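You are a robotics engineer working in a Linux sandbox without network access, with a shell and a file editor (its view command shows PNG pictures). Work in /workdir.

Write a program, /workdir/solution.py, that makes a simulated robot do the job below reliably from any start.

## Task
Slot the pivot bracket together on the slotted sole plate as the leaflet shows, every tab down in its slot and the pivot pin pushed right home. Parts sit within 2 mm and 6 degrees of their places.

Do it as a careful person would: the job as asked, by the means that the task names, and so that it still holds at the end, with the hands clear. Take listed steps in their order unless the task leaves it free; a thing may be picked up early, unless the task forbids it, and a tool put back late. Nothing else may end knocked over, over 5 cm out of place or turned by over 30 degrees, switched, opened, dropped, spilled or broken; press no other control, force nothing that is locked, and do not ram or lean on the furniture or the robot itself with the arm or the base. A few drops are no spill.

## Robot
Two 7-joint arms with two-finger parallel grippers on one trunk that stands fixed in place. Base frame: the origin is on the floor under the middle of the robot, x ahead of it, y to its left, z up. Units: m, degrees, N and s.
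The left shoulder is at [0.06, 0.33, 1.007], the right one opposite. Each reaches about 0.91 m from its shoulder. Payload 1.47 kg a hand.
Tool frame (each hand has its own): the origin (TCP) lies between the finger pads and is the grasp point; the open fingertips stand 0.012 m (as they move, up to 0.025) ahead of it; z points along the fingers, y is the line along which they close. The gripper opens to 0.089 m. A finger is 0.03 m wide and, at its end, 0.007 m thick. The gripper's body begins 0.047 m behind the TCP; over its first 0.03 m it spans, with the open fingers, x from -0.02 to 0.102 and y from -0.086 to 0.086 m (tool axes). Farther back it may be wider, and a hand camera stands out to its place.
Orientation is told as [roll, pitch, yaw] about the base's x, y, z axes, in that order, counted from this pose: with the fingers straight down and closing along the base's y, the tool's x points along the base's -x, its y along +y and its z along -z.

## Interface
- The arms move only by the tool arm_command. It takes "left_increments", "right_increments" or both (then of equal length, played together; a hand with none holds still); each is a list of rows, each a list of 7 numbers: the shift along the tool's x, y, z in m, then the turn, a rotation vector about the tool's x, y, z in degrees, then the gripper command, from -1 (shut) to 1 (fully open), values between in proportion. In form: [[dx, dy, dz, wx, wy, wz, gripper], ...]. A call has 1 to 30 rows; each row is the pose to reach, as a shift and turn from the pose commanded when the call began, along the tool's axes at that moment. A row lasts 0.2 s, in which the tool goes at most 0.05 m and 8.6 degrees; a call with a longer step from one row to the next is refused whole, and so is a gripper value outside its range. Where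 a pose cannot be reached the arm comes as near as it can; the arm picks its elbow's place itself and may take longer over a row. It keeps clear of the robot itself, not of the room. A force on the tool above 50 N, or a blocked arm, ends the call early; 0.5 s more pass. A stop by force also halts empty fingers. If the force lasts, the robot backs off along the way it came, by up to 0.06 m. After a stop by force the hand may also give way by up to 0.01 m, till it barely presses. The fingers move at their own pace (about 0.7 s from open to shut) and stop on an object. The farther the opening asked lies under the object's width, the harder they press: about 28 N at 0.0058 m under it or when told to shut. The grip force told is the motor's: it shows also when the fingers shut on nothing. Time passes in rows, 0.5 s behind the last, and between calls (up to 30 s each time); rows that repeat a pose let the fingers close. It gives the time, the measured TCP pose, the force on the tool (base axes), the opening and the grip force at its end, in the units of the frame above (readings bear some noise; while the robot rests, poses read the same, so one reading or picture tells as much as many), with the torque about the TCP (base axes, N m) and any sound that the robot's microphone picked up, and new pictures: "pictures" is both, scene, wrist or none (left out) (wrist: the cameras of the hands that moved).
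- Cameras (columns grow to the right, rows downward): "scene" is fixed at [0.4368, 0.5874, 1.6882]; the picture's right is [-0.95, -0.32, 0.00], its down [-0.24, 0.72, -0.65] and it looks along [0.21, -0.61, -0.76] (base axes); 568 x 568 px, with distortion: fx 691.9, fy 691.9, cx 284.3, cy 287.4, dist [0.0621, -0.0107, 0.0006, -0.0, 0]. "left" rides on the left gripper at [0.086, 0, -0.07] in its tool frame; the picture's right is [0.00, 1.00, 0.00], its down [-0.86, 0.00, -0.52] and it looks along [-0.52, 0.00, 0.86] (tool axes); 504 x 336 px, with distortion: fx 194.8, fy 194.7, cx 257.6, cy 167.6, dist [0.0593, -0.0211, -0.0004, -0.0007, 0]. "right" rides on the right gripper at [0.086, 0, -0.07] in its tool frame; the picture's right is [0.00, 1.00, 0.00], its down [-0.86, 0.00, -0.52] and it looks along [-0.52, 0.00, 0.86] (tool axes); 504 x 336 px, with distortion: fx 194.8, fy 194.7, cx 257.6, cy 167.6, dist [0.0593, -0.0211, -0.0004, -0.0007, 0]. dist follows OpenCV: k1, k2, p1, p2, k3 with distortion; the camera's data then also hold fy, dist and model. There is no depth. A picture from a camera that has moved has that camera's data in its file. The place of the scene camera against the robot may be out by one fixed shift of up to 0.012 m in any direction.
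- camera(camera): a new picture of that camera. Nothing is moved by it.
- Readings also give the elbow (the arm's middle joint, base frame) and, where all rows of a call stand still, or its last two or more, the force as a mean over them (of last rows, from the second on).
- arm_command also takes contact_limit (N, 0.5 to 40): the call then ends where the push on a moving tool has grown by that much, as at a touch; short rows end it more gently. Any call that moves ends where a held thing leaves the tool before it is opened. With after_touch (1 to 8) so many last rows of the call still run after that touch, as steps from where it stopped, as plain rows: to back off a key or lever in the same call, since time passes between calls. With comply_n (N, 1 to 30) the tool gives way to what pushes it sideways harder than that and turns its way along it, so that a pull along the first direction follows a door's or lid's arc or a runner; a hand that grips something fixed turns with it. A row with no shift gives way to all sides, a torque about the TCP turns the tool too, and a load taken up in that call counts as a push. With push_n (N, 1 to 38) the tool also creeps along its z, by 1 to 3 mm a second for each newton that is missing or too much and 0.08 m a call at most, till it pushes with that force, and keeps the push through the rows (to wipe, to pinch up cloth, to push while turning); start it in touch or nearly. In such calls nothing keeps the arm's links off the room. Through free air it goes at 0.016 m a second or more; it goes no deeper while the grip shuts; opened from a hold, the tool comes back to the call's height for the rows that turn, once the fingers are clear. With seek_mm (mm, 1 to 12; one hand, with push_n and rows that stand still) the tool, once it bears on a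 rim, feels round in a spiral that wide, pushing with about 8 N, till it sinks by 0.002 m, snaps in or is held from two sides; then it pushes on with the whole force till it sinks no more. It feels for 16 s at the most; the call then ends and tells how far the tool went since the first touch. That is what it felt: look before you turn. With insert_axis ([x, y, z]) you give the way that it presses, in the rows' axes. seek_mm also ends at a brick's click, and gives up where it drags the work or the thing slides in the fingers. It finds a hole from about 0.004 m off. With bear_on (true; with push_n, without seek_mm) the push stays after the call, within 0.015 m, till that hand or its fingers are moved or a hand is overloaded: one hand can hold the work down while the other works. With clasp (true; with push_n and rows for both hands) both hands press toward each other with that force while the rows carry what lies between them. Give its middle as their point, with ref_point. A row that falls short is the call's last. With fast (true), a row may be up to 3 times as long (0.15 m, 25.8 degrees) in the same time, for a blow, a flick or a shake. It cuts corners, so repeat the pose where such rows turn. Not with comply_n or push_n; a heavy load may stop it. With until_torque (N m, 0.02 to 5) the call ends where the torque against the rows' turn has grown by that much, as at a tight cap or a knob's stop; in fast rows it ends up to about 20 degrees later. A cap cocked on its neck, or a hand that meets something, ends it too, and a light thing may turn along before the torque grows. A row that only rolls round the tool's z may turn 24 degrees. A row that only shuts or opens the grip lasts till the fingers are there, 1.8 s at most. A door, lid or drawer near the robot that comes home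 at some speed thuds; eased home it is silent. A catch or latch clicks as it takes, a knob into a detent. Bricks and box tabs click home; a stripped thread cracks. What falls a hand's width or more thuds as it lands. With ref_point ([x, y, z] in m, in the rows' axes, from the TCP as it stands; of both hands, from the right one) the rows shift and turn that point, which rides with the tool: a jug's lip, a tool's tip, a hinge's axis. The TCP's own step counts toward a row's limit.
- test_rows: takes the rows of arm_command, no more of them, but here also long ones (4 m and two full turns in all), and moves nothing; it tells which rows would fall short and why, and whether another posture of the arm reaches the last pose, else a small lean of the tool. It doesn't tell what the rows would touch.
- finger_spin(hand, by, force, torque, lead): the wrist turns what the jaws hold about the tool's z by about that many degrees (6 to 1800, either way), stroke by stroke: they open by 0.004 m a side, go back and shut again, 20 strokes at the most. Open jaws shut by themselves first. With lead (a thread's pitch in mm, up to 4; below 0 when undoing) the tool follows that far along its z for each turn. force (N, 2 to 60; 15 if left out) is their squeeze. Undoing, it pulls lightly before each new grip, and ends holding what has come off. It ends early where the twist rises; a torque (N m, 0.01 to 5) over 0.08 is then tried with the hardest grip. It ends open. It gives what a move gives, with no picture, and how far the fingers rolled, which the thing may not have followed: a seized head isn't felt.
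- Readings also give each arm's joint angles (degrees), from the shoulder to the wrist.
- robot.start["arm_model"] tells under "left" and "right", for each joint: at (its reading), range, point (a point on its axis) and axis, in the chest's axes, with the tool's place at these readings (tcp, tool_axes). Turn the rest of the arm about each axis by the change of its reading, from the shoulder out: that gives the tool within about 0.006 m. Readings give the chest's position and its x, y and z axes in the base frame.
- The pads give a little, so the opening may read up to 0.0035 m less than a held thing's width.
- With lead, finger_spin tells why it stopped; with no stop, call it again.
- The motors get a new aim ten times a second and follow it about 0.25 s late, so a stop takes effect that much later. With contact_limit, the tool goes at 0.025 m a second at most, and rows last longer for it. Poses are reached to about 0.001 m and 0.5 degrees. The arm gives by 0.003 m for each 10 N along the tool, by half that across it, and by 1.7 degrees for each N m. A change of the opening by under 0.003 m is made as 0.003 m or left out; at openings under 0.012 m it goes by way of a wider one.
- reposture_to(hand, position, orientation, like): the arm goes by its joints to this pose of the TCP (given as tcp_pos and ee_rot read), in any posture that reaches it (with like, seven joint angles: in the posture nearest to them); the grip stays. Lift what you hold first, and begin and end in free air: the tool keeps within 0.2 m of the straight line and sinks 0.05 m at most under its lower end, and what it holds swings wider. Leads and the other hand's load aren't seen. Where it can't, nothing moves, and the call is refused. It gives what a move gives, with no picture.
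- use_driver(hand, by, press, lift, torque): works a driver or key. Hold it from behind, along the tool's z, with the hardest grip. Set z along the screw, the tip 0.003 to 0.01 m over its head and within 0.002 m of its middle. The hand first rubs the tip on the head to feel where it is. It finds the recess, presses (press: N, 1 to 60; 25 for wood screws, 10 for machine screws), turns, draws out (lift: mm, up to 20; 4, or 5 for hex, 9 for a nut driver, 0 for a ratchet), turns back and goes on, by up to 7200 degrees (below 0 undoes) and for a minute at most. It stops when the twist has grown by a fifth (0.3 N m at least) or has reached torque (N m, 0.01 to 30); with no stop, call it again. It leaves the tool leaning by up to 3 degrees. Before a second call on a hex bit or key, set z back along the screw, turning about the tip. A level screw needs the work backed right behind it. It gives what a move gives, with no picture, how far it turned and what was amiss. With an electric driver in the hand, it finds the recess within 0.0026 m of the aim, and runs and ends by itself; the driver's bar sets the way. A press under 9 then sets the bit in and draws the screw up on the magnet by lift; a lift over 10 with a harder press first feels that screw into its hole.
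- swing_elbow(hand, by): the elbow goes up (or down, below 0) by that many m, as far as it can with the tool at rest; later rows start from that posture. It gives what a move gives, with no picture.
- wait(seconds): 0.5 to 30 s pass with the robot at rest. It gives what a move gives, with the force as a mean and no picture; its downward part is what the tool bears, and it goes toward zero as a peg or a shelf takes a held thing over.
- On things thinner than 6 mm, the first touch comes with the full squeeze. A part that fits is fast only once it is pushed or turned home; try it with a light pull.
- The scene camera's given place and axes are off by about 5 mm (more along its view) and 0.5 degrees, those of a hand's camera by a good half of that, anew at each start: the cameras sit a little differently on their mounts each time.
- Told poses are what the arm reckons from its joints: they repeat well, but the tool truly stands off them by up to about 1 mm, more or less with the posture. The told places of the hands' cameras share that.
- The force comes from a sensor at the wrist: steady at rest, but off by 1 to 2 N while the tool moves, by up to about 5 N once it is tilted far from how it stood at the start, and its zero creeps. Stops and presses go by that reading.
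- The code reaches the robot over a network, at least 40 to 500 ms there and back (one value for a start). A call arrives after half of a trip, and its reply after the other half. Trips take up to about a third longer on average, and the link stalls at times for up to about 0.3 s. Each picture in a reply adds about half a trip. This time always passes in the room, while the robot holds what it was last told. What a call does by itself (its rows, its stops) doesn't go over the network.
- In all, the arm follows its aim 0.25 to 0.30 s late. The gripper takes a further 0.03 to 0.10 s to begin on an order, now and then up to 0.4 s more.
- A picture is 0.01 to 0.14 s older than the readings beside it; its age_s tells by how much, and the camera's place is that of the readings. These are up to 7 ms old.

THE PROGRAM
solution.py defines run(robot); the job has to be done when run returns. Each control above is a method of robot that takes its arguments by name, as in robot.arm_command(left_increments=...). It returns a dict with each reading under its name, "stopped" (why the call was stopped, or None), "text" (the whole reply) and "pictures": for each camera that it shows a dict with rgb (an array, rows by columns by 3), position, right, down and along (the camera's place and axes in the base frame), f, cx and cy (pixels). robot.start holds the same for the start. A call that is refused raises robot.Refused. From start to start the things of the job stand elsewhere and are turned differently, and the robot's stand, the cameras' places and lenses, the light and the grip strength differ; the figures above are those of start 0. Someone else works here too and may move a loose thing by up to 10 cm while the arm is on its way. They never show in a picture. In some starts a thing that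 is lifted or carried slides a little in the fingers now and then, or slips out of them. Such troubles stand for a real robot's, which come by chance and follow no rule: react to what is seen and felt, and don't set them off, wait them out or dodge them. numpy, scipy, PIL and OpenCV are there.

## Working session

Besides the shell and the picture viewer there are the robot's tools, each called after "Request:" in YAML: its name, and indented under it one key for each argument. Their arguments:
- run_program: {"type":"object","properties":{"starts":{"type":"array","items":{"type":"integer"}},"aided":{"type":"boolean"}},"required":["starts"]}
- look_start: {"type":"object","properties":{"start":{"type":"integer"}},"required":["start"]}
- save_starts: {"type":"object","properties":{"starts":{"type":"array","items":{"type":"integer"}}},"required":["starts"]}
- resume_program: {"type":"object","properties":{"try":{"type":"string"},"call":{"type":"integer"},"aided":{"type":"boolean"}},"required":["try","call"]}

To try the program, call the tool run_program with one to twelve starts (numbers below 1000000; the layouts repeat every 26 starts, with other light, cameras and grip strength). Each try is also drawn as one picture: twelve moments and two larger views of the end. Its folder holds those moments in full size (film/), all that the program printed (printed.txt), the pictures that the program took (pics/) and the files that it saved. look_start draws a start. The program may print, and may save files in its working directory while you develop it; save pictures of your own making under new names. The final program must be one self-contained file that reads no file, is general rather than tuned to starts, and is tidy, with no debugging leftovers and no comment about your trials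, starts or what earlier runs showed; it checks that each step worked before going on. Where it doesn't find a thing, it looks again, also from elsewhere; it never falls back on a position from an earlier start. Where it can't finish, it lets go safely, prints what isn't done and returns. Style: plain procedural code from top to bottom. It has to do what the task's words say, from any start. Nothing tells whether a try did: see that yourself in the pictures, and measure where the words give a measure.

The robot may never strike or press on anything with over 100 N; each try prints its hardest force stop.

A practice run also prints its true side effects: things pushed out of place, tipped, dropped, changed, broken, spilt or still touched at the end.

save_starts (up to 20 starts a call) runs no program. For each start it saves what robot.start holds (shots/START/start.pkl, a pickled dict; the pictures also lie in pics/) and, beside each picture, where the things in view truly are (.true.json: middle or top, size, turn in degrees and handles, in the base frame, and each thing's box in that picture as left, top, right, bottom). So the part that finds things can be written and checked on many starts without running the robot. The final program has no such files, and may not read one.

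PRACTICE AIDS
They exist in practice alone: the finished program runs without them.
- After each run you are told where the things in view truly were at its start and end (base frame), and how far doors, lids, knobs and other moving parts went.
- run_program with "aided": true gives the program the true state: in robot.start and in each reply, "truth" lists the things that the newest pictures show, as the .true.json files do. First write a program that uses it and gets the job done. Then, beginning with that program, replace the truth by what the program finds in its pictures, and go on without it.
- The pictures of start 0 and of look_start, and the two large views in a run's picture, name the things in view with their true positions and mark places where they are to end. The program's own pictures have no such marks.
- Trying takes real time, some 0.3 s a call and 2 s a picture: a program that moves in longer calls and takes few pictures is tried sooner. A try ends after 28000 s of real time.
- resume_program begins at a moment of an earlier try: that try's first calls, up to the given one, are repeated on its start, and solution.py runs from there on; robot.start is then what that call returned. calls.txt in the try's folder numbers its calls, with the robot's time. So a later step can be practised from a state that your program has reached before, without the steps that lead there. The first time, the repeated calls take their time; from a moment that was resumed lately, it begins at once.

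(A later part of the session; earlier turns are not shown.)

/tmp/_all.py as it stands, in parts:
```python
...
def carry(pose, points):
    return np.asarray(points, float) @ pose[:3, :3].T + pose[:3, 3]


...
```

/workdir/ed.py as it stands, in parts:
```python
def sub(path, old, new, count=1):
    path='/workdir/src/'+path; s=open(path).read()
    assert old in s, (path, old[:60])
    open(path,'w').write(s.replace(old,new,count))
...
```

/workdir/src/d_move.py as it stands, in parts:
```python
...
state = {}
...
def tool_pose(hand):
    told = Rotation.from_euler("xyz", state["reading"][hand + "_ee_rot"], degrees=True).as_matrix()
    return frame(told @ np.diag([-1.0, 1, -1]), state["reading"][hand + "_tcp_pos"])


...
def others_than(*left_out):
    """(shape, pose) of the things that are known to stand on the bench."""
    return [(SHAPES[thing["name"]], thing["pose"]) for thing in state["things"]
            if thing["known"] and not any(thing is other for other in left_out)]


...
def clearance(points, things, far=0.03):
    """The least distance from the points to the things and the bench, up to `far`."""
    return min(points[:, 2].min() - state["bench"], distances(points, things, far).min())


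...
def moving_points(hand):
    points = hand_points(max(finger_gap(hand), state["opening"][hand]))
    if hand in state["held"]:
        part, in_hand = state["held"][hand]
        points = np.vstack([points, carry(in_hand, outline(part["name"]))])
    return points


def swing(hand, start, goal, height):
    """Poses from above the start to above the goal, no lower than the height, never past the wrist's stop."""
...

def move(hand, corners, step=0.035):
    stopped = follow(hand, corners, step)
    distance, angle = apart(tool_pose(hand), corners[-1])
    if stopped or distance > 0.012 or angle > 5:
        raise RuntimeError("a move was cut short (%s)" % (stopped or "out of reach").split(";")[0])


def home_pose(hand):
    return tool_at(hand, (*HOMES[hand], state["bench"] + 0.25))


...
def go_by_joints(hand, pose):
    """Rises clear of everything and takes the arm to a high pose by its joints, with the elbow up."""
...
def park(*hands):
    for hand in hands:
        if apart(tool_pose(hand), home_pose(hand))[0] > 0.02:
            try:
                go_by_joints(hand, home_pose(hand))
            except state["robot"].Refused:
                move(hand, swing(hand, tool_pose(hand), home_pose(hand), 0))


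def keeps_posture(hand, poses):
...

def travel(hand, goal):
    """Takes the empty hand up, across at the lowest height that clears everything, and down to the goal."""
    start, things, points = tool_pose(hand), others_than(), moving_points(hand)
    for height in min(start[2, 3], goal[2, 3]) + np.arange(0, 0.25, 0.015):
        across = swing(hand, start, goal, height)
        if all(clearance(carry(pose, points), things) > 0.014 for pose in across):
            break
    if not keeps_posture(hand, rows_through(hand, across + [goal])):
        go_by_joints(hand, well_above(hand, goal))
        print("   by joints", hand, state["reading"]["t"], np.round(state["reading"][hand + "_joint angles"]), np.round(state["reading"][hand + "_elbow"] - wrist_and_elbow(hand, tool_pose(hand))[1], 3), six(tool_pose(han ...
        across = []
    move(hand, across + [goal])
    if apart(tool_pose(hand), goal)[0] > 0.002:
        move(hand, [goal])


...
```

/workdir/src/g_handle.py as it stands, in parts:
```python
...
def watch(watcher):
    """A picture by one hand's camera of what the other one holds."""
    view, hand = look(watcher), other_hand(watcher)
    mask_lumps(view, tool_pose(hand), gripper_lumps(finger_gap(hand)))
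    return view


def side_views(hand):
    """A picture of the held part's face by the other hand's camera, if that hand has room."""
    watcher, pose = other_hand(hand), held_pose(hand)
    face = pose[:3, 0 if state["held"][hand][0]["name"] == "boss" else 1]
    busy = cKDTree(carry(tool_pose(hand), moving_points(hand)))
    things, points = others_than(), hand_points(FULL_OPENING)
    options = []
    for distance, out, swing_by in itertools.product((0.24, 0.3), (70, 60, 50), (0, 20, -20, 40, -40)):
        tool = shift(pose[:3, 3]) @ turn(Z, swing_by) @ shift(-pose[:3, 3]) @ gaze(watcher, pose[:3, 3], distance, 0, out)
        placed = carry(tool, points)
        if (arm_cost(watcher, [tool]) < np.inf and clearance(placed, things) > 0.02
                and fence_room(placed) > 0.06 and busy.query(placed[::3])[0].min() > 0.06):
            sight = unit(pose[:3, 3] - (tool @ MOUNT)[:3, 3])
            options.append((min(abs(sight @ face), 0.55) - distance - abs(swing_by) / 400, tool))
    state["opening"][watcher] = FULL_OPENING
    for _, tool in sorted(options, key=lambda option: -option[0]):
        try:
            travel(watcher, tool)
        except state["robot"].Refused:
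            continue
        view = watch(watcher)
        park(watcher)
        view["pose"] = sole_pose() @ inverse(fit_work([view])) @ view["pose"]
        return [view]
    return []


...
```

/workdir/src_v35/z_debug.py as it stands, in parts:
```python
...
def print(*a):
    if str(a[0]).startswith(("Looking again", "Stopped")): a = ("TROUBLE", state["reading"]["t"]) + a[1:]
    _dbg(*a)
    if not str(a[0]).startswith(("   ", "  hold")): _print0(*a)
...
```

```bash
cd /workdir; cat snip.py; cat dev.py; cat res.py
```

```text
# ---- forced drops (development only)
_rng = np.random.default_rng()
DROPS = {}
_carry0 = carry_to
def carry_to(hand, goal, lift):
    part = state["held"][hand][0]; name = part["name"]
    if not DROPS.get(name) or part["astray"]:
        return _carry0(hand, goal, lift)
    DROPS[name] -= 1
    start = raised(tool_pose(hand), lift); legs = carrying_legs(hand, start, goal)
    n = len(legs[0]) + len(legs[-1]); k = int(_rng.integers(n // 6, n - 2))
    move(hand, [start, legs[0][0]], step=0.01)
    leg = legs[0]
    if k >= len(leg):
        move(hand, leg[2:-1:2] + leg[-1:], step=0.018); k -= len(leg); leg = legs[-1]; move(hand, leg[:1], step=0.01)
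    k = max(0, min(k, len(leg) - 3))
    move(hand, leg[2:k:2] + leg[k:k + 1], step=0.018)
    part["pose"] = held_pose(hand); del state["held"][hand]
    state["opening"][hand] = min(FULL_OPENING, finger_gap(hand) + 0.045)
    follow(hand, leg[k + 1:k + 4] + [leg[min(k + 3, len(leg) - 1)]] * 2)
    _dbg("   DROP", name, np.round(part["pose"][:3, 3], 3), state["reading"].get("heard"))
    raise RuntimeError("forced drop of " + name)
_begin1 = begin
def begin(robot):
    _begin1(robot); DROPS.clear()
    DROPS[str(_rng.choice(["long rib", "cross rib"]))] = 1
    DROPS[str(_rng.choice(["deck", "cheek", "pin"]))] = 1
import numpy as np, cv2, json, pickle
def loadpic(png):
    d=json.load(open(png[:-4]+'.json'))
    for k in ('position','right','down','along','dist'): d[k]=np.array(d[k],float)
    d['rgb']=cv2.imread(png)[:,:,::-1].copy()
    return d
def KR(p):
    K=np.array([[p['f'],0,p['cx']],[0,p.get('fy',p['f']),p['cy']],[0,0,1]])
    R=np.array([p['right'],p['down'],p['along']],float)
    u,_,vt=np.linalg.svd(R)
    return K,u@vt
def proj(p,P):
    K,R=KR(p); P=np.asarray(P,float); sh=P.shape[:-1]
    Q=(P.reshape(-1,3)-p['position'])@R.T
    x,y=Q[:,0]/Q[:,2],Q[:,1]/Q[:,2]; k1,k2,p1,p2,k3=p['dist']; r2=x*x+y*y
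    g=1+k1*r2+k2*r2*r2+k3*r2**3
    xd=x*g+2*p1*x*y+p2*(r2+2*x*x); yd=y*g+p1*(r2+2*y*y)+2*p2*x*y
    return np.stack([K[0,0]*xd+K[0,2],K[1,1]*yd+K[1,2]],-1).reshape(sh+(2,))
def rays(p,uv):
    K,R=KR(p)
    n=cv2.undistortPointsIter(np.asarray(uv,float).reshape(-1,1,2),K,p['dist'],None,None,(3,50,1e-10)).reshape(-1,2)
    d=np.c_[n,np.ones(len(n))]@R
    return d/np.linalg.norm(d,axis=1)[:,None]
def onz(p,uv,z):
    d=rays(p,uv); return p['position']+d*((z-p['position'][2])/d[:,2])[:,None]
def rect(p,o,ex,ey,w,h,res):
    u,v=np.meshgrid((np.arange(int(w/res))+.5)*res-w/2,(np.arange(int(h/res))+.5)*res-h/2)
    P=np.asarray(o)+u[...,None]*np.asarray(ex)+v[...,None]*np.asarray(ey)
    m=proj(p,P).astype(np.float32)
    return cv2.remap(p['rgb'],m[...,0],m[...,1],cv2.INTER_CUBIC)
def save(n,im): cv2.imwrite(n,np.ascontiguousarray(im[:,:,::-1]) if im.ndim==3 else im)
def load(*names):
    import glob,types
    m=types.ModuleType('sol'); src=''.join(open(f).read() for f in sorted(glob.glob('/workdir/src/*.py')) if not names or f.split('/')[-1][0] in names)
    open('/tmp/_all.py','w').write(src); exec(compile(src,'/tmp/_all.py','exec'),m.__dict__); return m
def overlay(m,view,things,k=3,mask=False,others=()):
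    im=view['rgb'].astype(np.uint8).copy()
    if mask: im[~view['free']]=im[~view['free']]//2+np.array([0,0,100],np.uint8)
    im=cv2.resize(im,None,fx=k,fy=k,interpolation=cv2.INTER_CUBIC)
    for i,(shape,pose) in enumerate(things):
        P,T=m.visible_edges(view,shape,pose,[t for j,t in enumerate(things) if j!=i]+list(others))
        if len(P):
            for u,v in m.project(view,m.carry(pose,P))[0]: cv2.circle(im,(int(((u+.5)*k-.5)*16),int(((v+.5)*k-.5)*16)),16,(0,255,0),-1,cv2.LINE_AA,4)
    return im
np.set_printoptions(precision=2,suppress=True,linewidth=170)
def views_of(m,run):
    out=[]
    with open(f'/workdir/runs/{run}/views.pkl','rb') as f:
        while True:
            try: d=pickle.load(f)
            except EOFError: break
            d['rgb']=d['rgb'].astype(np.float32); d['tone']=16*np.sqrt(d['rgb']+12); d['free']=np.ones(d['rgb'].shape[:2],bool); m.mask_lumps(d,d['tool'],m.gripper_lumps(d['gap'])[:7]); out.append(d)
    return out
class Fake:
    def __init__(s,n): s.start=pickle.load(open(f'/workdir/shots/{n%26}/start.pkl','rb'))
def truth(n): return json.load(open(f'/workdir/shots/{n%26}/pics/000_scene.true.json'))['things']

def fake_world(m,n):
    """state from the truth of layout n"""
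    m.begin(Fake(n)); T=truth(n); S=m.state
    g=lambda nm:[t for t in T if t['name']==nm]
    t=g('slotted sole plate')[0]; m.add_thing('sole',m.flat_pose(*t['centre'][:2],0.746,t['yaw']))
    d=g('narrow deck plate')[0]; o=d['centre'][1]+0.29
    for name,pose in (('rib rack',m.flat_pose(.685,.195+o,.74,-90)),('deck',m.flat_pose(.67,-.29+o,.762,-90)),('cheek rack',m.flat_pose(.765,-.29+o,.74,-90)),('pin',m.flat_pose(.584,-.312+o,.764,-90))):
        m.add_thing(name,pose)
        for p,pl in m.WITH_IT[name]: m.add_thing(p,pose@pl)
    for t in g('threaded weld boss'): m.add_thing('boss',m.flat_pose(*t['centre'][:2],0.745,0))
    S['far_fence']=max(.82,*(t['pose'][0,3]+.03 for t in S['things'])); S['side_fence']=min(t['pose'][1,3]-(0.19 if t['name']=='deck' else 0.07) for t in S['things'])
    return o
CENTRE={'boss':(0,0,5),'long rib':(0,0,20),'cross rib':(0,0,17.5),'deck':(0,0,3),'cheek':(0,0,3),'pin':(-20.75,0,0),'sole':(0,0,-3)}
def true_near(v,name,p):
    c=[t for t in v['truth'] or [] if name in t['name'] and 'stop' not in t['name']]
    return min(c,key=lambda t:np.linalg.norm(np.array(t['centre'])-p)) if c else None
def held_errors(m,V):
    for k,v in enumerate(V):
        for h,(n,q) in v['held'].items():
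            if h!=v['hand']: continue
            P=v['tool']@q; c=m.carry(P,np.array(CENTRE[n])*1e-3); t=true_near(v,n,c)
            S=[x for x in v['things'] if x['name']=='sole'][0]['pose']; cs=m.carry(S,np.array(CENTRE['sole'])*1e-3); ts=true_near(v,'sole',cs)
            if t: print(k,round(v['t']),n,h,'true-est',(np.array(t['centre'])-c)@P[:3,:3]*1e3,'tilt',t.get('tilt'),'| sole',(np.array(ts['centre'])-cs)*1e3 if ts else None)
def six(a,b):
    from scipy.spatial.transform import Rotation as R
    p=np.linalg.inv(a)@b; return np.round(np.r_[p[:3,3]*1e3,R.from_matrix(p[:3,:3]).as_rotvec(degrees=True)],2)
_load=load
def load(*n):
    m=_load(*n); m.six=six; return m
def restore(m,run,k=-1):
    V=views_of(m,run); v=V[k]; m.begin(Fake(int(run.split('start')[1]))); S=m.state
    S['things']=[dict(t) for t in v['things']]; S['bench']=v['bench']; S.update({a:b for a,b in v['extra'].items() if a!='grip'})
    return V
"""summary of runs: python3 res.py 035"""
import sys,glob,re
for f in sorted(glob.glob('runs/%s*/log.txt'%sys.argv[1])):
    L=open(f).read().split('\n')
    print(f[5:-8],'joints',sum('by joints' in l for l in L),'leant',sum('leant' in l for l in L),'checks',sum(l.startswith('   still boss') for l in L)//4,'holds',sum(l.startswith('  hold') for l in L),'retry',[l.split()[1] for l in L if re.match(r'   in .* (left|right) [12] ',l)],'maxstuck',max([int(l.split()[1]) for l in L if l.startswith('      feel')]+[0]),'heard',[l.strip()[9:50] for l in L if '>> heard' in l][:5])
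```

```bash
cd /workdir; grep -n "TROUBLE" runs/037_start117/log.txt | head -3; n=$(grep -n "TROUBLE" runs/037_start117/log.txt | head -1 | cut -d: -f1); sed -n "$((n-14)),$((n+4))p" runs/037_start117/log.txt | cut -c1-260
```

```text
240:TROUBLE 385.7 a move was cut short (out of reach)
244:TROUBLE 388.0 a move was cut short (out of reach)
248:TROUBLE 390.2 a move was cut short (out of reach)
      feel 0 [ 0.4 -0.2 14.4  0.3  0.2 -0.1] [ 0.6 -0.5 -0.2] [0.07 0.11 0.01]
      feel 0 [-0.7  0.3 11.3 -0.1 -0.2  0. ] [ 0.4 -0.2  0. ] [ 0.03  0.07 -0.  ]
      feel 0 [ 0.2 -0.4  8.5 -0.1 -0.1 -0.1] [ 0.5 -0.2  0.1] [0.02 0.07 0.01]
      feel 0 [ 1.1  0.8  5.4  0.2  0.2 -0.1] [ 0.2 -0.5  0.2] [ 0.06  0.03 -0.  ]
      feel 1 [ 0.3  0.3  5.2 -0.   0.   0. ] [ 0.7 -0.3  4.8] [ 0.06  0.19 -0.  ]
      feel 2 [ 0.5  0.3  5.2  0.1  0.  -0.1] [1.1 0.3 5.4] [ 0.1   0.21 -0.03]
      feel 3 [ 0.5  0.3  5.2  0.1  0.  -0.1] [0.9 0.4 5.3] [ 0.09  0.19 -0.02]
      feel 4 [ 0.4  0.3  5.2  0.   0.  -0.1] [1.  0.5 3.8] [ 0.09  0.17 -0.03]
      feel 5 [ 0.3  0.2  5.2 -0.1  0.  -0.1] [0.7 0.3 3.2] [ 0.07  0.16 -0.02]
       383.1 r n17 [0.5   0.008 0.846] e[-1.1 -1.9  0. ] a0.4 F[-0.2, 0.0, 0.3] T[0.01, 0.01, 0.02] w88.7 q7 129 el-0.26 s0.380 q6 53 pred 16 -0.21  
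       384.1 r n1 [0.5   0.008 0.846] e[-0.7 -0.1 -0.2] a0.4 F[0.0, 0.0, 0.3] T[0.01, 0.04, 0.0] w88.7 q7 129 el-0.26 s0.380 q6 53 pred 16 -0.21  
      look #37 right
       385.7 r n3 [0.499 0.008 0.95 ] e[ -0.1   0.6 -61.8] a0.2 F[-0.2, 0.1, -0.1] T[0.0, -0.01, 0.01] w88.7 q7 123 el-0.27 s0.388 q6 52 pred 28 -0.25  
         >> right hand out of reach, approached as far as the arm can row 2 (row 2: the arm would meet the other arm; short by 0.027 m and 0.0 degrees)
TROUBLE 385.7 a move was cut short (out of reach)
       386.9 r n2 [0.499 0.008 0.888] e[ 0.1  0.1 -0.3] a0.0 F[-0.3, 0.0, -0.1] T[0.0, -0.02, 0.02] w88.7 q7 123 el-0.27 s0.381 q6 52 pred 21 -0.23  
       388.0 r n4 [0.499 0.008 0.933] e[  0.    0.2 -44.9] a0.0 F[-0.2, 0.0, -0.2] T[0.0, -0.02, 0.02] w88.7 q7 123 el-0.27 s0.385 q6 52 pred 26 -0.25  
         >> right hand out of reach, approached as far as the arm can row 1 (row 1: the arm would meet the other arm; short by 0.011 m and 0.0 degrees)
TROUBLE 388.0 a move was cut short (out of reach)
```

```bash
cd /workdir; cat > q.py <<'E'
import re,glob
for f in sorted(glob.glob('runs/0[23]*_*/log.txt')):
    L=open(f).read().split('\n')
    last=None;t0=None;seen=-99
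    for i,l in enumerate(L):
        if l.startswith('   == '): last=l
        if 'carry heights' in l:
            ch=l.strip()[14:]
            for j in range(i-1,max(0,i-5),-1):
                m=re.match(r'\s+(\d+\.\d) [lr] n',L[j])
                if m: t0=float(m.group(1));break
            i0=i
        if 'LOST' in l and i-seen>6:
            seen=i
            t=float(l.split()[1]); calls=sum(bool(re.match(r'\s+(\d+\.\d) [lr] n',x)) for x in L[i0:i])
            print(f[5:-8],last[6:].split(' lean')[0][:38],'| call',calls+1,'|',ch[:22],'|',l[l.rfind('array')+6:][:24], 'to',last.split('to ')[-1])
E
python3 q.py | cut -c1-170
```

```text
035_start23 long rib left [0.761 0.194 0.75 ] | call 4 | [0, 6] goal 1 via [0.7 | [0.752, 0.121, 0.77 ]))] to [0.657 0.013 0.745]
035_start24 long rib left [0.759 0.194 0.75 ] | call 2 | [4, 4] goal -14 via [0 | [0.75 , 0.103, 0.775]))] to [0.629 0.01  0.745]
036_start110 boss right [ 0.545 -0.038  0.745] | call 2 | [0, 6] goal 3 via [ 0. | [ 0.567, -0.071,  0.761] to [ 0.604 -0.127  0.746]
036_start110 boss right [ 0.557 -0.074  0.752] | call 1 | [0, 0] goal 0 via [ 0. | [ 0.556, -0.073,  0.769] to [ 0.557 -0.074  0.752]
036_start110 boss right [ 0.557 -0.074  0.752] | call 1 | [0, 0] goal 0 via [ 0. | [ 0.557, -0.073,  0.769] to [ 0.557 -0.074  0.752]
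036_start113 boss right [ 0.516 -0.116  0.744] | call 6 | [0, 6] goal 3 via [ 0. | [ 0.582, -0.117,  0.757] to [ 0.582 -0.117  0.745]
036_start113 boss right [ 0.555 -0.166  0.744] | call 4 | [0, 6] goal 3 via [ 0. | [ 0.686, -0.125,  0.767] to [ 0.686 -0.124  0.745]
037_start116 long rib left [0.71  0.194 0.75 ] | call 15 | [0, 6] goal 3 via [0.7 | [0.692, 0.141, 0.784]))] to [ 0.609 -0.022  0.745]
037_start122 boss right [ 0.814 -0.166  0.745] | call 2 | [0, 6] goal 3 via [0.7 | [0.737, 0.047, 0.762]))] to [0.695 0.077 0.746]
037_start125 long rib right [0.669 0.002 0.749] | call 1 | [18, 8] goal 40 via [0 | [0.67 , 0.003, 0.793]))] to [ 0.633 -0.014  0.746]
```

```bash
cd /workdir; cp -r src src_v37; cat ed.py; cat > q.py <<'E'
from ed import *
sub('d_move.py','''            try:
                go_by_joints(hand, home_pose(hand))
            except state["robot"].Refused:
                move(hand, swing(hand, tool_pose(hand), home_pose(hand), 0))
''','''            try:
                go_by_joints(hand, home_pose(hand))
            except (RuntimeError, state["robot"].Refused):
                move(hand, crossing(hand, home_pose(hand)))
''')
sub('d_move.py','''def travel(hand, goal):
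    """Takes the empty hand up, across at the lowest height that clears everything, and down to the goal."""
    start, things, points = tool_pose(hand), others_than(), moving_points(hand)
    for height in min(start[2, 3], goal[2, 3]) + np.arange(0, 0.25, 0.015):
        across = swing(hand, start, goal, height)
        if all(clearance(carry(pose, points), things) > 0.014 for pose in across):
            break
    if not''','''def travel(hand, goal):
    """Takes the empty hand up, across and down to the goal."""
    across = crossing(hand, goal)
    if not''')
sub('d_move.py','''def move(hand, corners, step=0.035):''','''def crossing(hand, goal):
    """The swing from the tool's place to the goal at the lowest height that clears everything."""
    start, things, points = tool_pose(hand), others_than(), moving_points(hand)
    for height in min(start[2, 3], goal[2, 3]) + np.arange(0, 0.25, 0.015):
        across = swing(hand, start, goal, height)
        if all(clearance(carry(pose, points), things) > 0.014 for pose in across):
            break
    return across


def move(hand, corners, step=0.035):''')
sub('g_handle.py','''        view = watch(watcher)
        park(watcher)
''','''        view = watch(watcher)
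        travel(watcher, home_pose(watcher))
''')
E
python3 q.py; grep -n "TROUBLE\|DROP\|   ==\|part seen\|  hold" runs/037_start125/log.txt | sed -n 1,40p | cut -c1-200
```

```text
def sub(path, old, new, count=1):
    path='/workdir/src/'+path; s=open(path).read()
    assert old in s, (path, old[:60])
    open(path,'w').write(s.replace(old,new,count))
def cut(path, start, end, new):
    path='/workdir/src/'+path; s=open(path).read(); a=s.index(start); b=s.index(end,a+1) if end else len(s)
    open(path,'w').write(s[:a]+new+s[b:])
61:   == boss right [0.604 0.078 0.745] lean 5 w 0.024 cost 0.9 to [ 0.555 -0.103  0.746]
90:   == boss left [0.696 0.083 0.745] lean 5 w 0.024 cost 0.9 to [ 0.537 -0.001  0.746]
121:   == boss right [ 0.832 -0.074  0.745] lean 30 w 0.024 cost 2.8 to [0.718 0.032 0.746]
151:   == boss right [ 0.839 -0.216  0.745] lean 20 w 0.024 cost 3.3 to [ 0.737 -0.071  0.746]
180:   == long rib left [0.71  0.195 0.751] lean 5 w 0.005 cost 1.3 to [ 0.641 -0.058  0.746]
194:   DROP long rib [0.684 0.008 0.796] None
195:TROUBLE 285.9 forced drop of long rib
212:  part seen long rib [0.68 0.01] 6 4809 [0.78, 0.78, 0.78, 0.78, 0.78, 0.78, 0.78, 0.78] (1647, array([0.682, 0.017, 0.749]), 90)
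232:   == long rib right [0.669 0.003 0.749] lean 0 w 0.05 cost 4.4 to [ 0.633 -0.014  0.746]
245:TROUBLE 383.9 a move was cut short (the elbow would meet the wall)
253:  hold long rib 1 0.85 220 [-0.03  0.27 -0.18  0.03  0.26 -0.06]
292:  part seen long rib [0.68 0.02] 6 5031 [0.79, 0.79, 0.79, 0.79, 0.79, 0.79, 0.79, 0.79] (1708, array([0.682, 0.017, 0.749]), 90)
311:   == long rib right [0.669 0.002 0.749] lean 0 w 0.05 cost 4.5 to [ 0.633 -0.014  0.746]
322:TROUBLE 506.8 a part slipped out of the fingers
339:  part seen long rib [0.68 0.02] 6 5207 [0.8, 0.79, 0.79, 0.79, 0.79, 0.79, 0.79, 0.79] (1719, array([0.681, 0.017, 0.749]), 89)
358:   == long rib right [0.669 0.002 0.749] lean 1 w 0.05 cost 4.4 to [ 0.633 -0.014  0.746]
371:TROUBLE 603.1 a move was cut short (the elbow would meet the wall)
377:  hold long rib 1 0.76 341 [ 0.61 -0.31  0.14  0.   -0.24 -0.34]
398:TROUBLE 629.3 the long rib could not be put in (stopped in row 1 (right hand): the force on the tool passed its limit at 50 N (the readings are from after the stop))
406:  hold long rib 1 0.84 317 [-0.26  0.26  0.04  0.18 -0.03 -0.13]
427:TROUBLE 655.9 the long rib could not be put in (stopped in row 1 (right hand): the force on the tool passed its limit at 50 N (the readings are from after the stop))
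435:  hold long rib 1 0.83 310 [-0.   -0.08 -0.03  0.1  -0.01 -0.49]
474:  part seen long rib [0.68 0.02] 6 5161 [0.8, 0.8, 0.79, 0.79, 0.79, 0.79, 0.79, 0.79] (1711, array([0.681, 0.016, 0.749]), 90)
493:   == long rib right [0.669 0.002 0.749] lean 0 w 0.05 cost 4.3 to [ 0.633 -0.014  0.746]
506:TROUBLE 784.2 a move was cut short (the elbow would meet the wall)
512:  hold long rib 1 0.72 351 [ 0.   -0.37 -0.09  0.05  0.04 -0.51]
547:  part seen long rib [0.68 0.02] 6 4922 [0.81, 0.81, 0.81, 0.8, 0.8, 0.8, 0.8, 0.8] (1681, array([0.681, 0.016, 0.749]), 90)
567:   == long rib right [0.668 0.002 0.749] lean 0 w 0.05 cost 4.3 to [ 0.633 -0.014  0.746]
580:TROUBLE 907.4 a move was cut short (the elbow would meet the wall)
586:  hold long rib 1 0.73 351 [ 0.25 -0.04 -0.19  0.04  0.16 -0.46]
619:  part seen long rib [0.68 0.02] 6 4973 [0.79, 0.79, 0.79, 0.79, 0.79, 0.79, 0.79, 0.79] (1712, array([0.68 , 0.016, 0.749]), 90)
638:   == long rib right [0.667 0.002 0.749] lean 0 w 0.05 cost 4.2 to [ 0.633 -0.014  0.746]
647:TROUBLE 1024.6 the fingers missed the long rib
663:  part seen long rib [0.68 0.02] 6 4898 [0.81, 0.81, 0.8, 0.8, 0.8, 0.8, 0.8, 0.8] (1692, array([0.684, 0.02 , 0.749]), 89)
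682:   == long rib right [0.67  0.007 0.749] lean 1 w 0.05 cost 4.8 to [ 0.633 -0.014  0.746]
695:TROUBLE 1120.4 a move was cut short (the elbow would meet the wall)
703:  hold long rib 1 0.83 255 [ 0.01  0.65  0.09  0.07 -0.16  0.04]
738:  part seen long rib [0.68 0.02] 6 3627 [0.83, 0.82, 0.82, 0.82, 0.82, 0.82, 0.82, 0.82] (1699, array([0.684, 0.021, 0.749]), 90)
757:   == long rib right [0.67  0.007 0.749] lean 0 w 0.05 cost 5.1 to [ 0.633 -0.014  0.746]
770:TROUBLE 1246.0 a move was cut short (the elbow would meet the wall)
```

```bash
cd /workdir; sed -n '232,256p;371,398p' runs/037_start125/log.txt | cut -c1-190; sed -n '316,323p' runs/037_start125/log.txt | cut -c1-250
```

```text
   == long rib right [0.669 0.003 0.749] lean 0 w 0.05 cost 4.4 to [ 0.633 -0.014  0.746]
       367.1 r n3 [ 0.611 -0.065  0.95 ] e[-0.8  0.3 -0.9] a0.2 F[0.2, 0.1, -0.1] T[-0.02, 0.03, 0.02] w88.4 q7 -115 el-0.30 s0.481 q6 38 pred 37 -0.28  
       374.5 r n18 [0.653 0.044 0.82 ] e[-0.3  1.1  0.7] a0.3 F[0.3, 0.0, -0.1] T[-0.01, 0.03, 0.02] w88.4 q7 75 el-0.19 s0.627 q6 69 pred 68 -0.18  
      look #47 right
   part fit long rib 0.83 189 [-0.48  0.56  0.08  0.   -0.   -0.01]
       376.0 r n2 [0.653 0.045 0.821] e[ 0.2 -0.2  0.6] a0.1 F[0.2, 0.0, 0.1] T[-0.01, 0.02, 0.02] w62.5 q7 75 el-0.19 s0.627 q6 69 pred 69 -0.18  
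       376.8 r n1 [0.653 0.044 0.805] e[0.1 0.1 1.1] a0.3 F[0.3, 0.0, 0.4] T[-0.01, 0.03, 0.01] w62.5 q7 76 el-0.19 s0.626 q6 67 pred 67 -0.18  
       378.8 r n2 [0.653 0.045 0.77 ] e[ 0.4 -0.1 -0.4] a0.4 F[0.1, 0.1, 0.0] T[-0.01, 0.0, 0.02] w62.5 q7 75 el-0.19 s0.624 q6 63 pred 63 -0.18 {'contact_limit': 6} 
       380.0 r n2 [0.654 0.044 0.77 ] e[-0.2 -0.1 -0.2] a0.0 F[0.1, 0.1, 0.1] T[-0.03, 0.08, 0.03] w50.0 q7 75 el-0.19 s0.625 q6 63 pred 63 -0.18  
   carry heights [18, 8] goal 40 via [0.64  0.032]
       381.9 r n5 [0.653 0.044 0.814] e[-0.4 -0.3 -0.7] a0.3 F[0.2, 0.1, -2.8] T[0.05, 0.09, 0.02] w50.0 q7 75 el-0.19 s0.627 q6 67 pred 68 -0.18  
       382.9 r n2 [0.64  0.032 0.816] e[-0.3  1.1  0.7] a0.2 F[0.2, 0.3, -2.4] T[0.01, 0.12, 0.01] w50.0 q7 68 el-0.22 s0.583 q6 51 pred 52 -0.20  
       383.9 r n2 [0.64  0.032 0.804] e[ 0.4 -1.2 -0.7] a0.1 F[0.1, 0.0, -2.5] T[0.05, 0.08, 0.01] w50.0 q7 68 el-0.22 s0.582 q6 50 pred 51 -0.20  
TROUBLE 383.9 a move was cut short (the elbow would meet the wall)
       385.4 r n4 [0.641 0.031 0.833] e[0.  0.6 0.5] a0.4 F[0.0, 0.0, -2.6] T[0.04, 0.08, 0.02] w50.0 q7 68 el-0.22 s0.584 q6 53 pred 54 -0.20  
   by joints left 388.8 [ 65.  13.  -3. 124. -87.  64. 134.] [-0.005  0.017  0.008] [ 0.53 -0.68  0.06 -0.18 -0.1   0.03] None
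       390.6 l n2 [ 0.47  -0.042  0.896] e[0.7 0.7 0.5] a0.2 F[0.1, -0.2, -0.5] T[0.0, -0.04, 0.02] w88.8 q7 140 el0.20 s0.381 q6 63 pred 21 0.18  
      look #48 left
       391.7 l n2 [ 0.471 -0.041  0.95 ] e[-0.3  0.8 -0.4] a0.1 F[0.0, 0.2, -0.6] T[-0.02, -0.08, -0.02] w88.8 q7 133 el0.23 s0.379 q6 63 pred 24 0.21  
   sole fit 0.84 593 [ 0.15  0.78  0.94 -0.01 -0.05 -0.07]
      look #49 right
  hold long rib 1 0.85 220 [-0.03  0.27 -0.18  0.03  0.26 -0.06]
   carry heights [-35, -24] goal -43 via [0.651 0.043]
       397.3 r n5 [0.64  0.032 0.804] e[ 0.   0.1 -0.9] a0.0 F[0.2, 0.0, -2.5] T[0.05, 0.11, 0.02] w50.0 q7 68 el-0.21 s0.583 q6 50 pred 51 -0.20  
       398.3 r n2 [0.651 0.043 0.802] e[-0.7 -0.1  0.3] a0.3 F[0.3, 0.2, -2.7] T[0.04, 0.1, 0.02] w50.0 q7 74 el-0.19 s0.620 q6 63 pred 64 -0.18  
TROUBLE 603.1 a move was cut short (the elbow would meet the wall)
       604.5 r n4 [ 0.604 -0.01   0.838] e[ 0.2  0.4 -0.1] a0.1 F[0.2, -0.4, -2.6] T[0.08, 0.13, 0.04] w50.0 q7 30 el-0.31 s0.482 q6 25 pred 31 -0.25  
       609.3 l n17 [0.591 0.118 0.958] e[ 0.2  0.5 -0.5] a0.2 F[-0.5, 0.6, -0.7] T[-0.12, -0.09, 0.0] w88.8 q7 -109 el0.31 s0.411 q6 47 pred 31 0.32  
      look #76 left
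   sole fit 0.8 430 [-0.45  0.37  0.67 -0.04 -0.   -0.03]
      look #77 right
  hold long rib 1 0.76 341 [ 0.61 -0.31  0.14  0.   -0.24 -0.34]
   carry heights [-36, -29] goal -48 via [0.644 0.037]
       614.8 r n5 [ 0.604 -0.009  0.808] e[ 0.2 -0.1  0.5] a0.0 F[0.0, -0.2, -2.5] T[0.05, 0.11, 0.03] w50.0 q7 29 el-0.30 s0.481 q6 22 pred 27 -0.25  
       616.8 r n6 [0.644 0.037 0.803] e[ 0.6 -0.3  0.4] a0.4 F[0.4, -0.1, -2.1] T[0.06, 0.12, 0.03] w50.0 q7 70 el-0.20 s0.597 q6 55 pred 56 -0.19  
       617.8 r n2 [0.644 0.037 0.815] e[-0.3 -0.2 -0.4] a0.3 F[0.3, -0.5, -2.3] T[0.13, 0.12, 0.02] w50.0 q7 70 el-0.20 s0.598 q6 56 pred 57 -0.19  
       618.6 r n1 [0.652 0.044 0.813] e[0.5 0.6 0.7] a0.3 F[0.2, -0.1, -2.1] T[0.08, 0.07, 0.02] w50.0 q7 74 el-0.19 s0.625 q6 68 pred 67 -0.18  
       619.6 r n2 [0.652 0.044 0.795] e[-0.4 -0.4 -0.7] a0.3 F[0.1, -0.1, -2.1] T[0.09, 0.07, 0.02] w50.0 q7 74 el-0.19 s0.623 q6 64 pred 65 -0.18  
      feel 0 [ 0.  -0.6 25.5 -0.  -0.3 -0.1] [0. 0. 0.] [0. 0. 0.]
      feel 0 [ 0.4 -0.  22.6  0.1 -0.1 -0.1] [ 0.3 -0.  -0.2] [-0.01  0.03 -0.01]
      feel 0 [ 0.  -0.5 19.3 -0.  -0.1 -0.1] [0.4 0.  0. ] [-0.01  0.05 -0.01]
      feel 0 [-0.3  0.2 16.  -0.   0.1 -0.1] [ 0.6 -0.2 -0.2] [ 0.03  0.07 -0.  ]
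      feel 0 [-0.  -0.2 12.8 -0.   0.1 -0.1] [ 0.2 -0.2  0. ] [0.02 0.05 0.01]
      feel 0 [-0.1 -0.2  9.7 -0.   0.1 -0.1] [ 0.1 -0.2 -0.3] [0.03 0.   0.01]
      feel 0 [-0.2 -0.   6.7 -0.   0.1 -0.1] [-0.3 -0.1 -0.1] [ 0.01 -0.05  0.01]
      feel 0 [-0.4 -0.1  3.5 -0.   0.1 -0.1] [ 0.1  0.1 -0.2] [-0.03 -0.   -0.  ]
      feel 0 [ 0.   0.3  0.9 -0.   0.1  0.4] [ 0.1 -0.1  1. ] [-0.04 -0.04 -0.04]
      feel 0 [-0.3  0.1  0.3 -0.  -0.1  0. ] [0.2 0.1 1.1] [ 0.02 -0.1   0.  ]
      feel 1 [-0.3  0.2  0.2 -0.  -0.1 -0.1] [-0.  -0.1  1.6] [ 0.03 -0.08 -0.01]
      feel 2 [ 0.9  0.1  0.7  0.1 -0.  -0.1] [0.4 0.5 2.2] [-0.03  0.14 -0.03]
       629.3 r n1 [0.652 0.044 0.766] e[-0.  -0.5  4.4] a0.1 F[0.3, 0.1, -1.1] T[0.05, 0.1, 0.01] w50.0 q7 74 el-0.19 s0.623 q6 63 pred 62 -0.18  stopped in row 1 (right hand): the force on 
         >> stopped in row 1 (right hand) the force on the tool passed its limit at 50 N (the readings are from after the stop); the commanded pose is now the measured one
TROUBLE 629.3 the long rib could not be put in (stopped in row 1 (right hand): the force on the tool passed its limit at 50 N (the readings are from after the stop))
       500.7 r n2 [0.653 0.043 0.821] e[-0.1  0.1 -0.4] a0.0 F[0.3, -0.1, 0.2] T[0.02, 0.04, 0.01] w61.4 q7 75 el-0.19 s0.627 q6 68 pred 68 -0.18  
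       501.6 r n1 [0.653 0.043 0.805] e[-0.4  0.1  0. ] a0.3 F[0.2, -0.1, 0.0] T[0.0, 0.03, 0.01] w61.4 q7 75 el-0.19 s0.626 q6 67 pred 67 -0.18  
       503.6 r n2 [0.653 0.043 0.77 ] e[ 0.4 -0.1 -0.1] a0.4 F[0.4, -0.2, 0.3] T[0.02, 0.05, 0.02] w61.4 q7 75 el-0.19 s0.624 q6 64 pred 63 -0.18 {'contact_limit': 6} 
       505.1 r n2 [0.654 0.043 0.77 ] e[-0.2  0.2  0. ] a0.1 F[-0.6, -1.0, 2.0] T[0.04, 0.15, 0.02] w50.0 q7 75 el-0.19 s0.625 q6 64 pred 63 -0.18  
   carry heights [18, 8] goal 40 via [0.64  0.032]
      LOST 506.8 stopped in row 5 (right hand): the held thing left the tool; the commanded pose is now the measured one None [('long rib', array([0.67 , 0.003, 0.793]))]
TROUBLE 506.8 a part slipped out of the fingers
       508.1 r n2 [0.654 0.044 0.814] e[ 0.1 -0.2 -0.1] a0.1 F[0.5, 0.1, 0.1] T[-0.01, 0.07, 0.01] w35.9 q7 75 el-0.19 s0.625 q6 67 pred 67 -0.18  
```

```bash
cd /workdir; grep -n "boss seen\|TROUBLE\|   == \|  hold" runs/037_start122/log.txt | sed -n 1,50p | cut -c1-150; cat src/c_see.py | sed -n 1,215p
```

```text
35:   == boss right [ 0.583 -0.069  0.745] lean 0 w 0.024 cost 0.3 to [ 0.55  -0.156  0.745]
84:   == boss right [ 0.55  -0.156  0.745] lean 5 w 0.024 cost 0.5 to [ 0.591 -0.108  0.746]
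114:   == boss left [0.558 0.162 0.745] lean 5 w 0.024 cost 0.6 to [0.591 0.076 0.746]
144:   == boss right [ 0.814 -0.166  0.745] lean 20 w 0.024 cost 2.0 to [0.695 0.077 0.746]
156:TROUBLE 303.3 a part slipped out of the fingers
204:  boss seen [0.754 0.    0.744] 0 0.74 463
205:   == boss right [0.754 0.    0.745] lean 20 w 0.024 cost 1.4 to [0.695 0.076 0.746]
235:   == boss right [ 0.818 -0.329  0.745] lean 10 w 0.024 cost 4.2 to [ 0.695 -0.109  0.746]
266:   == long rib left [0.71  0.195 0.751] lean 0 w 0.005 cost 1.2 to [ 0.622 -0.016  0.746]
350:  boss seen [0.642 0.04  0.762] 173 0.7 360
383:  boss seen [ 0.652 -0.109  0.762] 177 0.67 465
400:  boss seen [ 0.652 -0.11   0.76 ] 179 0.74 196
418:  boss seen [0.641 0.041 0.747] 5 0.73 189
450:  boss seen [ 0.652 -0.109  0.747] 1 0.72 259
451:   == boss right [ 0.651 -0.109  0.761] lean 30 w 0.024 cost 2.3 to [ 0.557 -0.156  0.757]
489:  boss seen [ 0.556 -0.158  0.754] 173 0.47 466
490:   == boss right [ 0.557 -0.159  0.755] lean 30 w 0.024 cost 2.3 to [ 0.565 -0.17   0.757]
495:TROUBLE 1063.5 the boss is not where it was
526:  boss seen [ 0.563 -0.155  0.752] 92 0.65 526
527:   == boss right [ 0.563 -0.155  0.752] lean 0 w 0.024 cost 0.1 to [ 0.556 -0.159  0.752]
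565:  boss seen [ 0.556 -0.159  0.752] 91 0.67 516
566:   == boss right [ 0.556 -0.159  0.752] lean 35 w 0.024 cost 6.1 to [ 0.57  -0.175  0.745]
590:   == boss left [0.642 0.04  0.745] lean 0 w 0.024 cost 1.9 to [0.55  0.125 0.745]
620:   == boss left [0.55  0.125 0.745] lean 5 w 0.024 cost 0.5 to [0.595 0.077 0.746]
654:  hold boss 1 0.7 47 [ 4.92 -0.31  9.75 -0.01  7.35  0.  ]
662:  hold boss 1 0.6 60 [ -6.24   0.04 -15.63  -0.     0.78   0.  ]
678:   == boss right [ 0.57  -0.175  0.745] lean 5 w 0.024 cost 0.5 to [ 0.593 -0.106  0.746]
708:   == boss right [ 0.652 -0.109  0.745] lean 0 w 0.024 cost 1.4 to [ 0.697 -0.107  0.746]
714:TROUBLE 1468.2 the boss is not where it was

# ---------------------------------------------------------------- cameras and edge fitting

def project(view, points):
    """Pixels of base-frame points, and whether they lie well inside the picture."""
    local = carry(inverse(view["pose"]), points)
    depth = np.maximum(local[..., 2], 1e-3)
    x, y = np.clip(local[..., 0] / depth, -2, 2), np.clip(local[..., 1] / depth, -2, 2)
    k1, k2, p1, p2, k3 = view["dist"]
    r2 = np.minimum(x * x + y * y, 3)
    gain = 1 + r2 * (k1 + r2 * (k2 + r2 * k3))
    u = view["f"][0] * (x * gain + 2 * p1 * x * y + p2 * (r2 + 2 * x * x)) + view["c"][0]
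    v = view["f"][1] * (y * gain + p1 * (r2 + 2 * y * y) + 2 * p2 * x * y) + view["c"][1]
    rows, cols = view["rgb"].shape[:2]
    inside = (depth > 0.02) & (u > 3) & (u < cols - 4) & (v > 3) & (v < rows - 4)
    return np.stack([u, v], -1), inside


def make_view(picture):
    """A picture with its camera's data; the pose's axes are right, down and along."""
    u, _, vt = np.linalg.svd(np.array([picture["right"], picture["down"], picture["along"]], float).T)
    rgb = np.asarray(picture["rgb"], np.float32)
    return dict(pose=frame(u @ vt, picture["position"]), rgb=rgb, tone=16 * np.sqrt(rgb + 12),
                f=(picture["f"], picture.get("fy", picture["f"])), c=(picture["cx"], picture["cy"]),
                dist=picture.get("dist", np.zeros(5)), free=np.ones(rgb.shape[:2], bool), hand=None)


def sample(image, pixels):
    grid = pixels.astype(np.float32).reshape(len(pixels), -1, 2)
    values = cv2.remap(image, grid[..., 0], grid[..., 1], cv2.INTER_CUBIC, borderMode=cv2.BORDER_REPLICATE)
    return values.reshape(pixels.shape[:-1] + image.shape[2:])


def hidden(eye, points, things):
    """Which points one of the things, each a (shape, pose), hides from the eye."""
    blocked = np.zeros(len(points), bool)
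    for shape, pose in things:
        for body in shape:
            local = inverse(pose @ body["place"])
            start = carry(local, eye) / MM
            way = carry(local, points) / MM - start
            way[np.abs(way) < 1e-9] = 1e-9
            a, b = (body["low"] + 0.2 - start) / way, (body["high"] - 0.2 - start) / way
            enter = np.maximum(np.minimum(a, b).max(1), 0)
            leave = np.minimum(np.maximum(a, b).min(1), 1)
            hit = np.flatnonzero((leave > enter) & ~blocked)
            along = enter[hit, None] + (leave - enter)[hit, None] * np.linspace(0, 1, 20)
            cells = np.round((start[:2] + along[..., None] * way[hit, None, :2] - body["corner"]) / CELL).astype(int)
            blocked[hit] = body["section"][cells[..., 1], cells[..., 0]].any(1)
    return blocked


def visible_edges(view, shape, pose, others=()):
    """Points on the edges that this view should show, and their directions (part's frame)."""
    eye = view["pose"][:3, 3]
    points, tangents = [b["points"] for b in shape], [b["tangents"] for b in shape]
    for body in shape:
        if body["round"]:
            local = carry(inverse(pose @ body["place"]), eye) / MM
            spread = np.arccos(min(1, body["round"] / np.hypot(*local[:2])))
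            levels = np.arange(body["low"][2] + 1.5, body["high"][2] - 1, 2)
            for angle in np.arctan2(local[1], local[0]) + np.array([spread, -spread]):
                rim = body["round"] * np.array([np.cos(angle), np.sin(angle)])
                points.append(carry(body["place"], np.array([[*rim, level] for level in levels]) * MM))
                tangents.append(np.tile(body["place"][:3, 2], (len(levels), 1)))
    points, tangents = np.vstack(points), np.vstack(tangents)
    world = carry(pose, points)
    pixels, keep = project(view, world)
    at = np.round(pixels[keep]).astype(int)
    keep[keep] = view["free"][at[:, 1], at[:, 0]]
    keep[keep] = ~hidden(eye, world[keep], [(shape, pose), *others])
    return points[keep], tangents[keep]


def edge_normals(view, world, ways):
    pixels = project(view, world)[0]
    along = unit(project(view, world + ways * 1e-4)[0] - pixels)
    return pixels, along, along[:, ::-1] * [1, -1]


def find_edges(view, pose, points, tangents, reach):
    """Looks up to `reach` pixels across each edge: the pixel found, the edge's normal, a weight."""
    pixels, along, across = edge_normals(view, carry(pose, points), tangents @ pose[:3, :3].T)
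    steps = np.arange(-np.ceil(reach) - 1, np.ceil(reach) + 1.1, 0.5)
    grid = (pixels[:, None, None] + steps[:, None, None] * across[:, None, None]
            + np.array([-1, 0, 1])[:, None] * along[:, None, None])
    profile = sample(view["tone"], grid).mean(2)
    slope = np.linalg.norm(profile[:, 2:] - profile[:, :-2], axis=2)
    left, mid, right = slope[:, :-2], slope[:, 1:-1], slope[:, 2:]
    merit = ((mid >= left) & (mid > right)) * mid ** 0.7 * np.exp(-(steps[2:-2] / reach) ** 2)
    best, row = merit.argmax(1), np.arange(len(points))
    left, mid, right = left[row, best], mid[row, best], right[row, best]
    offset = steps[2:-2][best] + np.clip(0.25 * (right - left) / np.maximum(2 * mid - left - right, 1e-6), -0.25, 0.25)
    weight = (merit[row, best] > 0) * np.clip((mid - 3) / 9, 0, 1)
    return pixels + offset[:, None] * across, across, weight


def fit(shape, pose, views, slack, reaches=(6, 4, 2.5, 1.5, 1.2), others=(), prior=None):
    """Moves a shape onto its edges in the views.

    slack: how far it may stray from the prior along (mm) and about (degrees) its own axes.
    Gives the pose, the share of its visible edges that were found there (match), their
    number (count) and the information matrix.
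    """
    prior = pose if prior is None else prior
    stiffness = 1 / (np.maximum(slack, 1e-4) * [MM, MM, MM, DEG, DEG, DEG]) ** 2
    for reach in reaches:
        seen = []
        for view in views:
            points, tangents = visible_edges(view, shape, pose, others)
            if len(points):
                seen.append((view, points, *find_edges(view, pose, points, tangents, reach)))
        if not seen:
            return dict(pose=pose, match=0, count=0, information=np.diag(stiffness))
        for _ in range(4):
            normal, pull = np.diag(stiffness), -stiffness * untwist(inverse(prior) @ pose)
            agree = []
            for view, points, found, across, weight in seen:
                world = carry(pose, points)
                pixels = project(view, world)[0]
                miss = ((found - pixels) * across).sum(1)
                gain = np.stack([((project(view, world + 1e-5 * axis)[0] - pixels) * across).sum(1) / 1e-5
                                 for axis in pose[:3, :3].T], 1)
                rows = np.hstack([gain, np.cross(points, gain)])
                trust = weight / (1 + (miss / (0.35 * reach)) ** 2) ** 2 / (0.4 * reach) ** 2
                normal += rows.T @ (rows * trust[:, None])
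                pull += rows.T @ (miss * trust)
                agree.append(weight * np.exp(-miss ** 2))
            pose = pose @ twist(np.linalg.solve(normal, pull))
    agree = np.concatenate(agree)
    return dict(pose=pose, match=agree.mean(), count=len(agree), information=normal)


def edge_field(views, xs, ys, height):
    """Edge directions on a level plane as doubled-angle vectors, averaged over the views."""
    grid = np.stack([*np.meshgrid(xs, ys), np.full((len(ys), len(xs)), height)], -1)
    total, seen = np.zeros((len(ys), len(xs), 2), np.float32), np.zeros((len(ys), len(xs)), np.float32)
    for view in views:
        pixels, inside = project(view, grid)
        pixels = pixels.astype(np.float32)
        inside &= cv2.remap(view["free"].astype(np.uint8), pixels, None, cv2.INTER_NEAREST) > 0
        flat = cv2.remap(view["tone"], cv2.resize(pixels, None, fx=2, fy=2), None, cv2.INTER_LINEAR)
        flat = cv2.GaussianBlur(flat, (0, 0), 0.7)
        gx, gy = cv2.Sobel(flat, cv2.CV_32F, 1, 0) / 8, cv2.Sobel(flat, cv2.CV_32F, 0, 1) / 8
        field = np.dstack([(gx * gx - gy * gy).sum(2), 2 * (gx * gy).sum(2)])
        field /= (gx * gx + gy * gy).sum(2)[..., None] + 25
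        total += cv2.resize(field, inside.shape[::-1], interpolation=cv2.INTER_AREA) * inside[..., None]
        seen += inside
    return total / np.maximum(seen, 1)[..., None]


def search(shape, views, height, region, degrees, count):
    """The likeliest level poses of a shape, turned by up to so many degrees, by its edges as seen from above."""
    cell = 0.002
    points, tangents = np.vstack([b["points"] for b in shape]), np.vstack([b["tangents"] for b in shape])
    keep = (np.abs(tangents[:, 2]) < 0.01) & ~hidden(np.array([0, 0, 50.0]), points, [(shape, np.eye(4))])
    points, tangents = points[keep], tangents[keep]
    half = int(np.hypot(points[:, 0], points[:, 1]).max() / cell) + 2
    xs, ys = (np.arange(low - half * cell, high + half * cell, cell) for low, high in region)
    levels = np.round(points[:, 2] / MM)
    fields = {level: edge_field(views, xs, ys, height + level * MM)
              for level in set(levels) if (levels == level).mean() > 0.1}
    best = np.full((len(ys) - 2 * half, len(xs) - 2 * half), -np.inf)
    best_yaw = np.zeros_like(best)
    for yaw in range(0, degrees, 2):
        cells = np.round(carry(turn(Z, yaw), points)[:, :2] / cell).astype(int) + half
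        doubled = 2 * (np.arctan2(tangents[:, 1], tangents[:, 0]) + (yaw + 90) * DEG)
        score = 0
        for level, field in fields.items():
            stencil, on = np.zeros((2 * half + 1, 2 * half + 1, 2), np.float32), levels == level
            stencil[cells[on, 1], cells[on, 0]] = np.c_[np.cos(doubled[on]), np.sin(doubled[on])]
            score = score + cv2.matchTemplate(field, stencil, cv2.TM_CCORR) / np.square(stencil).sum()
        best_yaw[score > best] = yaw
        best = np.maximum(best, score)
    poses = []
    for _ in range(count):
        row, col = np.unravel_index(best.argmax(), best.shape)
        poses.append(flat_pose(xs[col + half], ys[row + half], height, best_yaw[row, col]))
        best[max(0, row - 4):row + 5, max(0, col - 4):col + 5] = -np.inf
    return poses


def brass(view):
    """Pixels that are far yellower than the bench."""
    rgb = cv2.GaussianBlur(view["rgb"], (0, 0), 0.7)
    ratio = (rgb[..., 2] + 8) / (rgb[..., 1] + 8)
    bright = rgb[..., 0] > 60
    return (ratio < 0.5 * np.median(ratio[bright & view["free"]])) & bright & (rgb[..., 1] > 0.45 * rgb[..., 0]) & view["free"]


def sight_lines(view, pixels):
    (fx, fy), (cx, cy) = view["f"], view["c"]
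    lens = np.array([[fx, 0, cx], [0, fy, cy], [0, 0, 1]])
    flat = cv2.undistortPoints(np.reshape(pixels, (-1, 1, 2)).astype(float), lens, np.array(view["dist"], float))
    return unit(np.c_[flat[:, 0], np.ones(len(flat))] @ view["pose"][:3, :3].T)


def on_level(view, pixels, height):
    """Where the sight lines of these pixels meet a level plane."""
    ways, eye = sight_lines(view, pixels), view["pose"][:3, 3]
    return eye + ways * ((height - eye[2]) / np.minimum(ways[:, 2], -1e-3))[:, None]


def edge_planes(view):
    """The picture's edge pixels as sight lines and normals of the planes through eye and edge.

    Also, for each pixel of the picture, which of them is nearest and how well it lies on that one.
    """
    smooth = cv2.GaussianBlur(view["tone"], (0, 0), 0.8)
    gx, gy = cv2.Sobel(smooth, cv2.CV_32F, 1, 0), cv2.Sobel(smooth, cv2.CV_32F, 0, 1)
    edges = (cv2.Canny(gx.astype(np.int16), gy.astype(np.int16), 14, 30, L2gradient=True) > 0) & view["free"]
    doubled = cv2.GaussianBlur(np.dstack([(gx * gx - gy * gy).sum(2), 2 * (gx * gy).sum(2)]), (0, 0), 0.8)[edges]
    angles, pixels = np.arctan2(doubled[:, 1], doubled[:, 0]) / 2, np.argwhere(edges)[:, ::-1]
    rays = sight_lines(view, pixels)
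    planes = unit(np.cross(rays, sight_lines(view, pixels + np.c_[-np.sin(angles), np.cos(angles)])))
```

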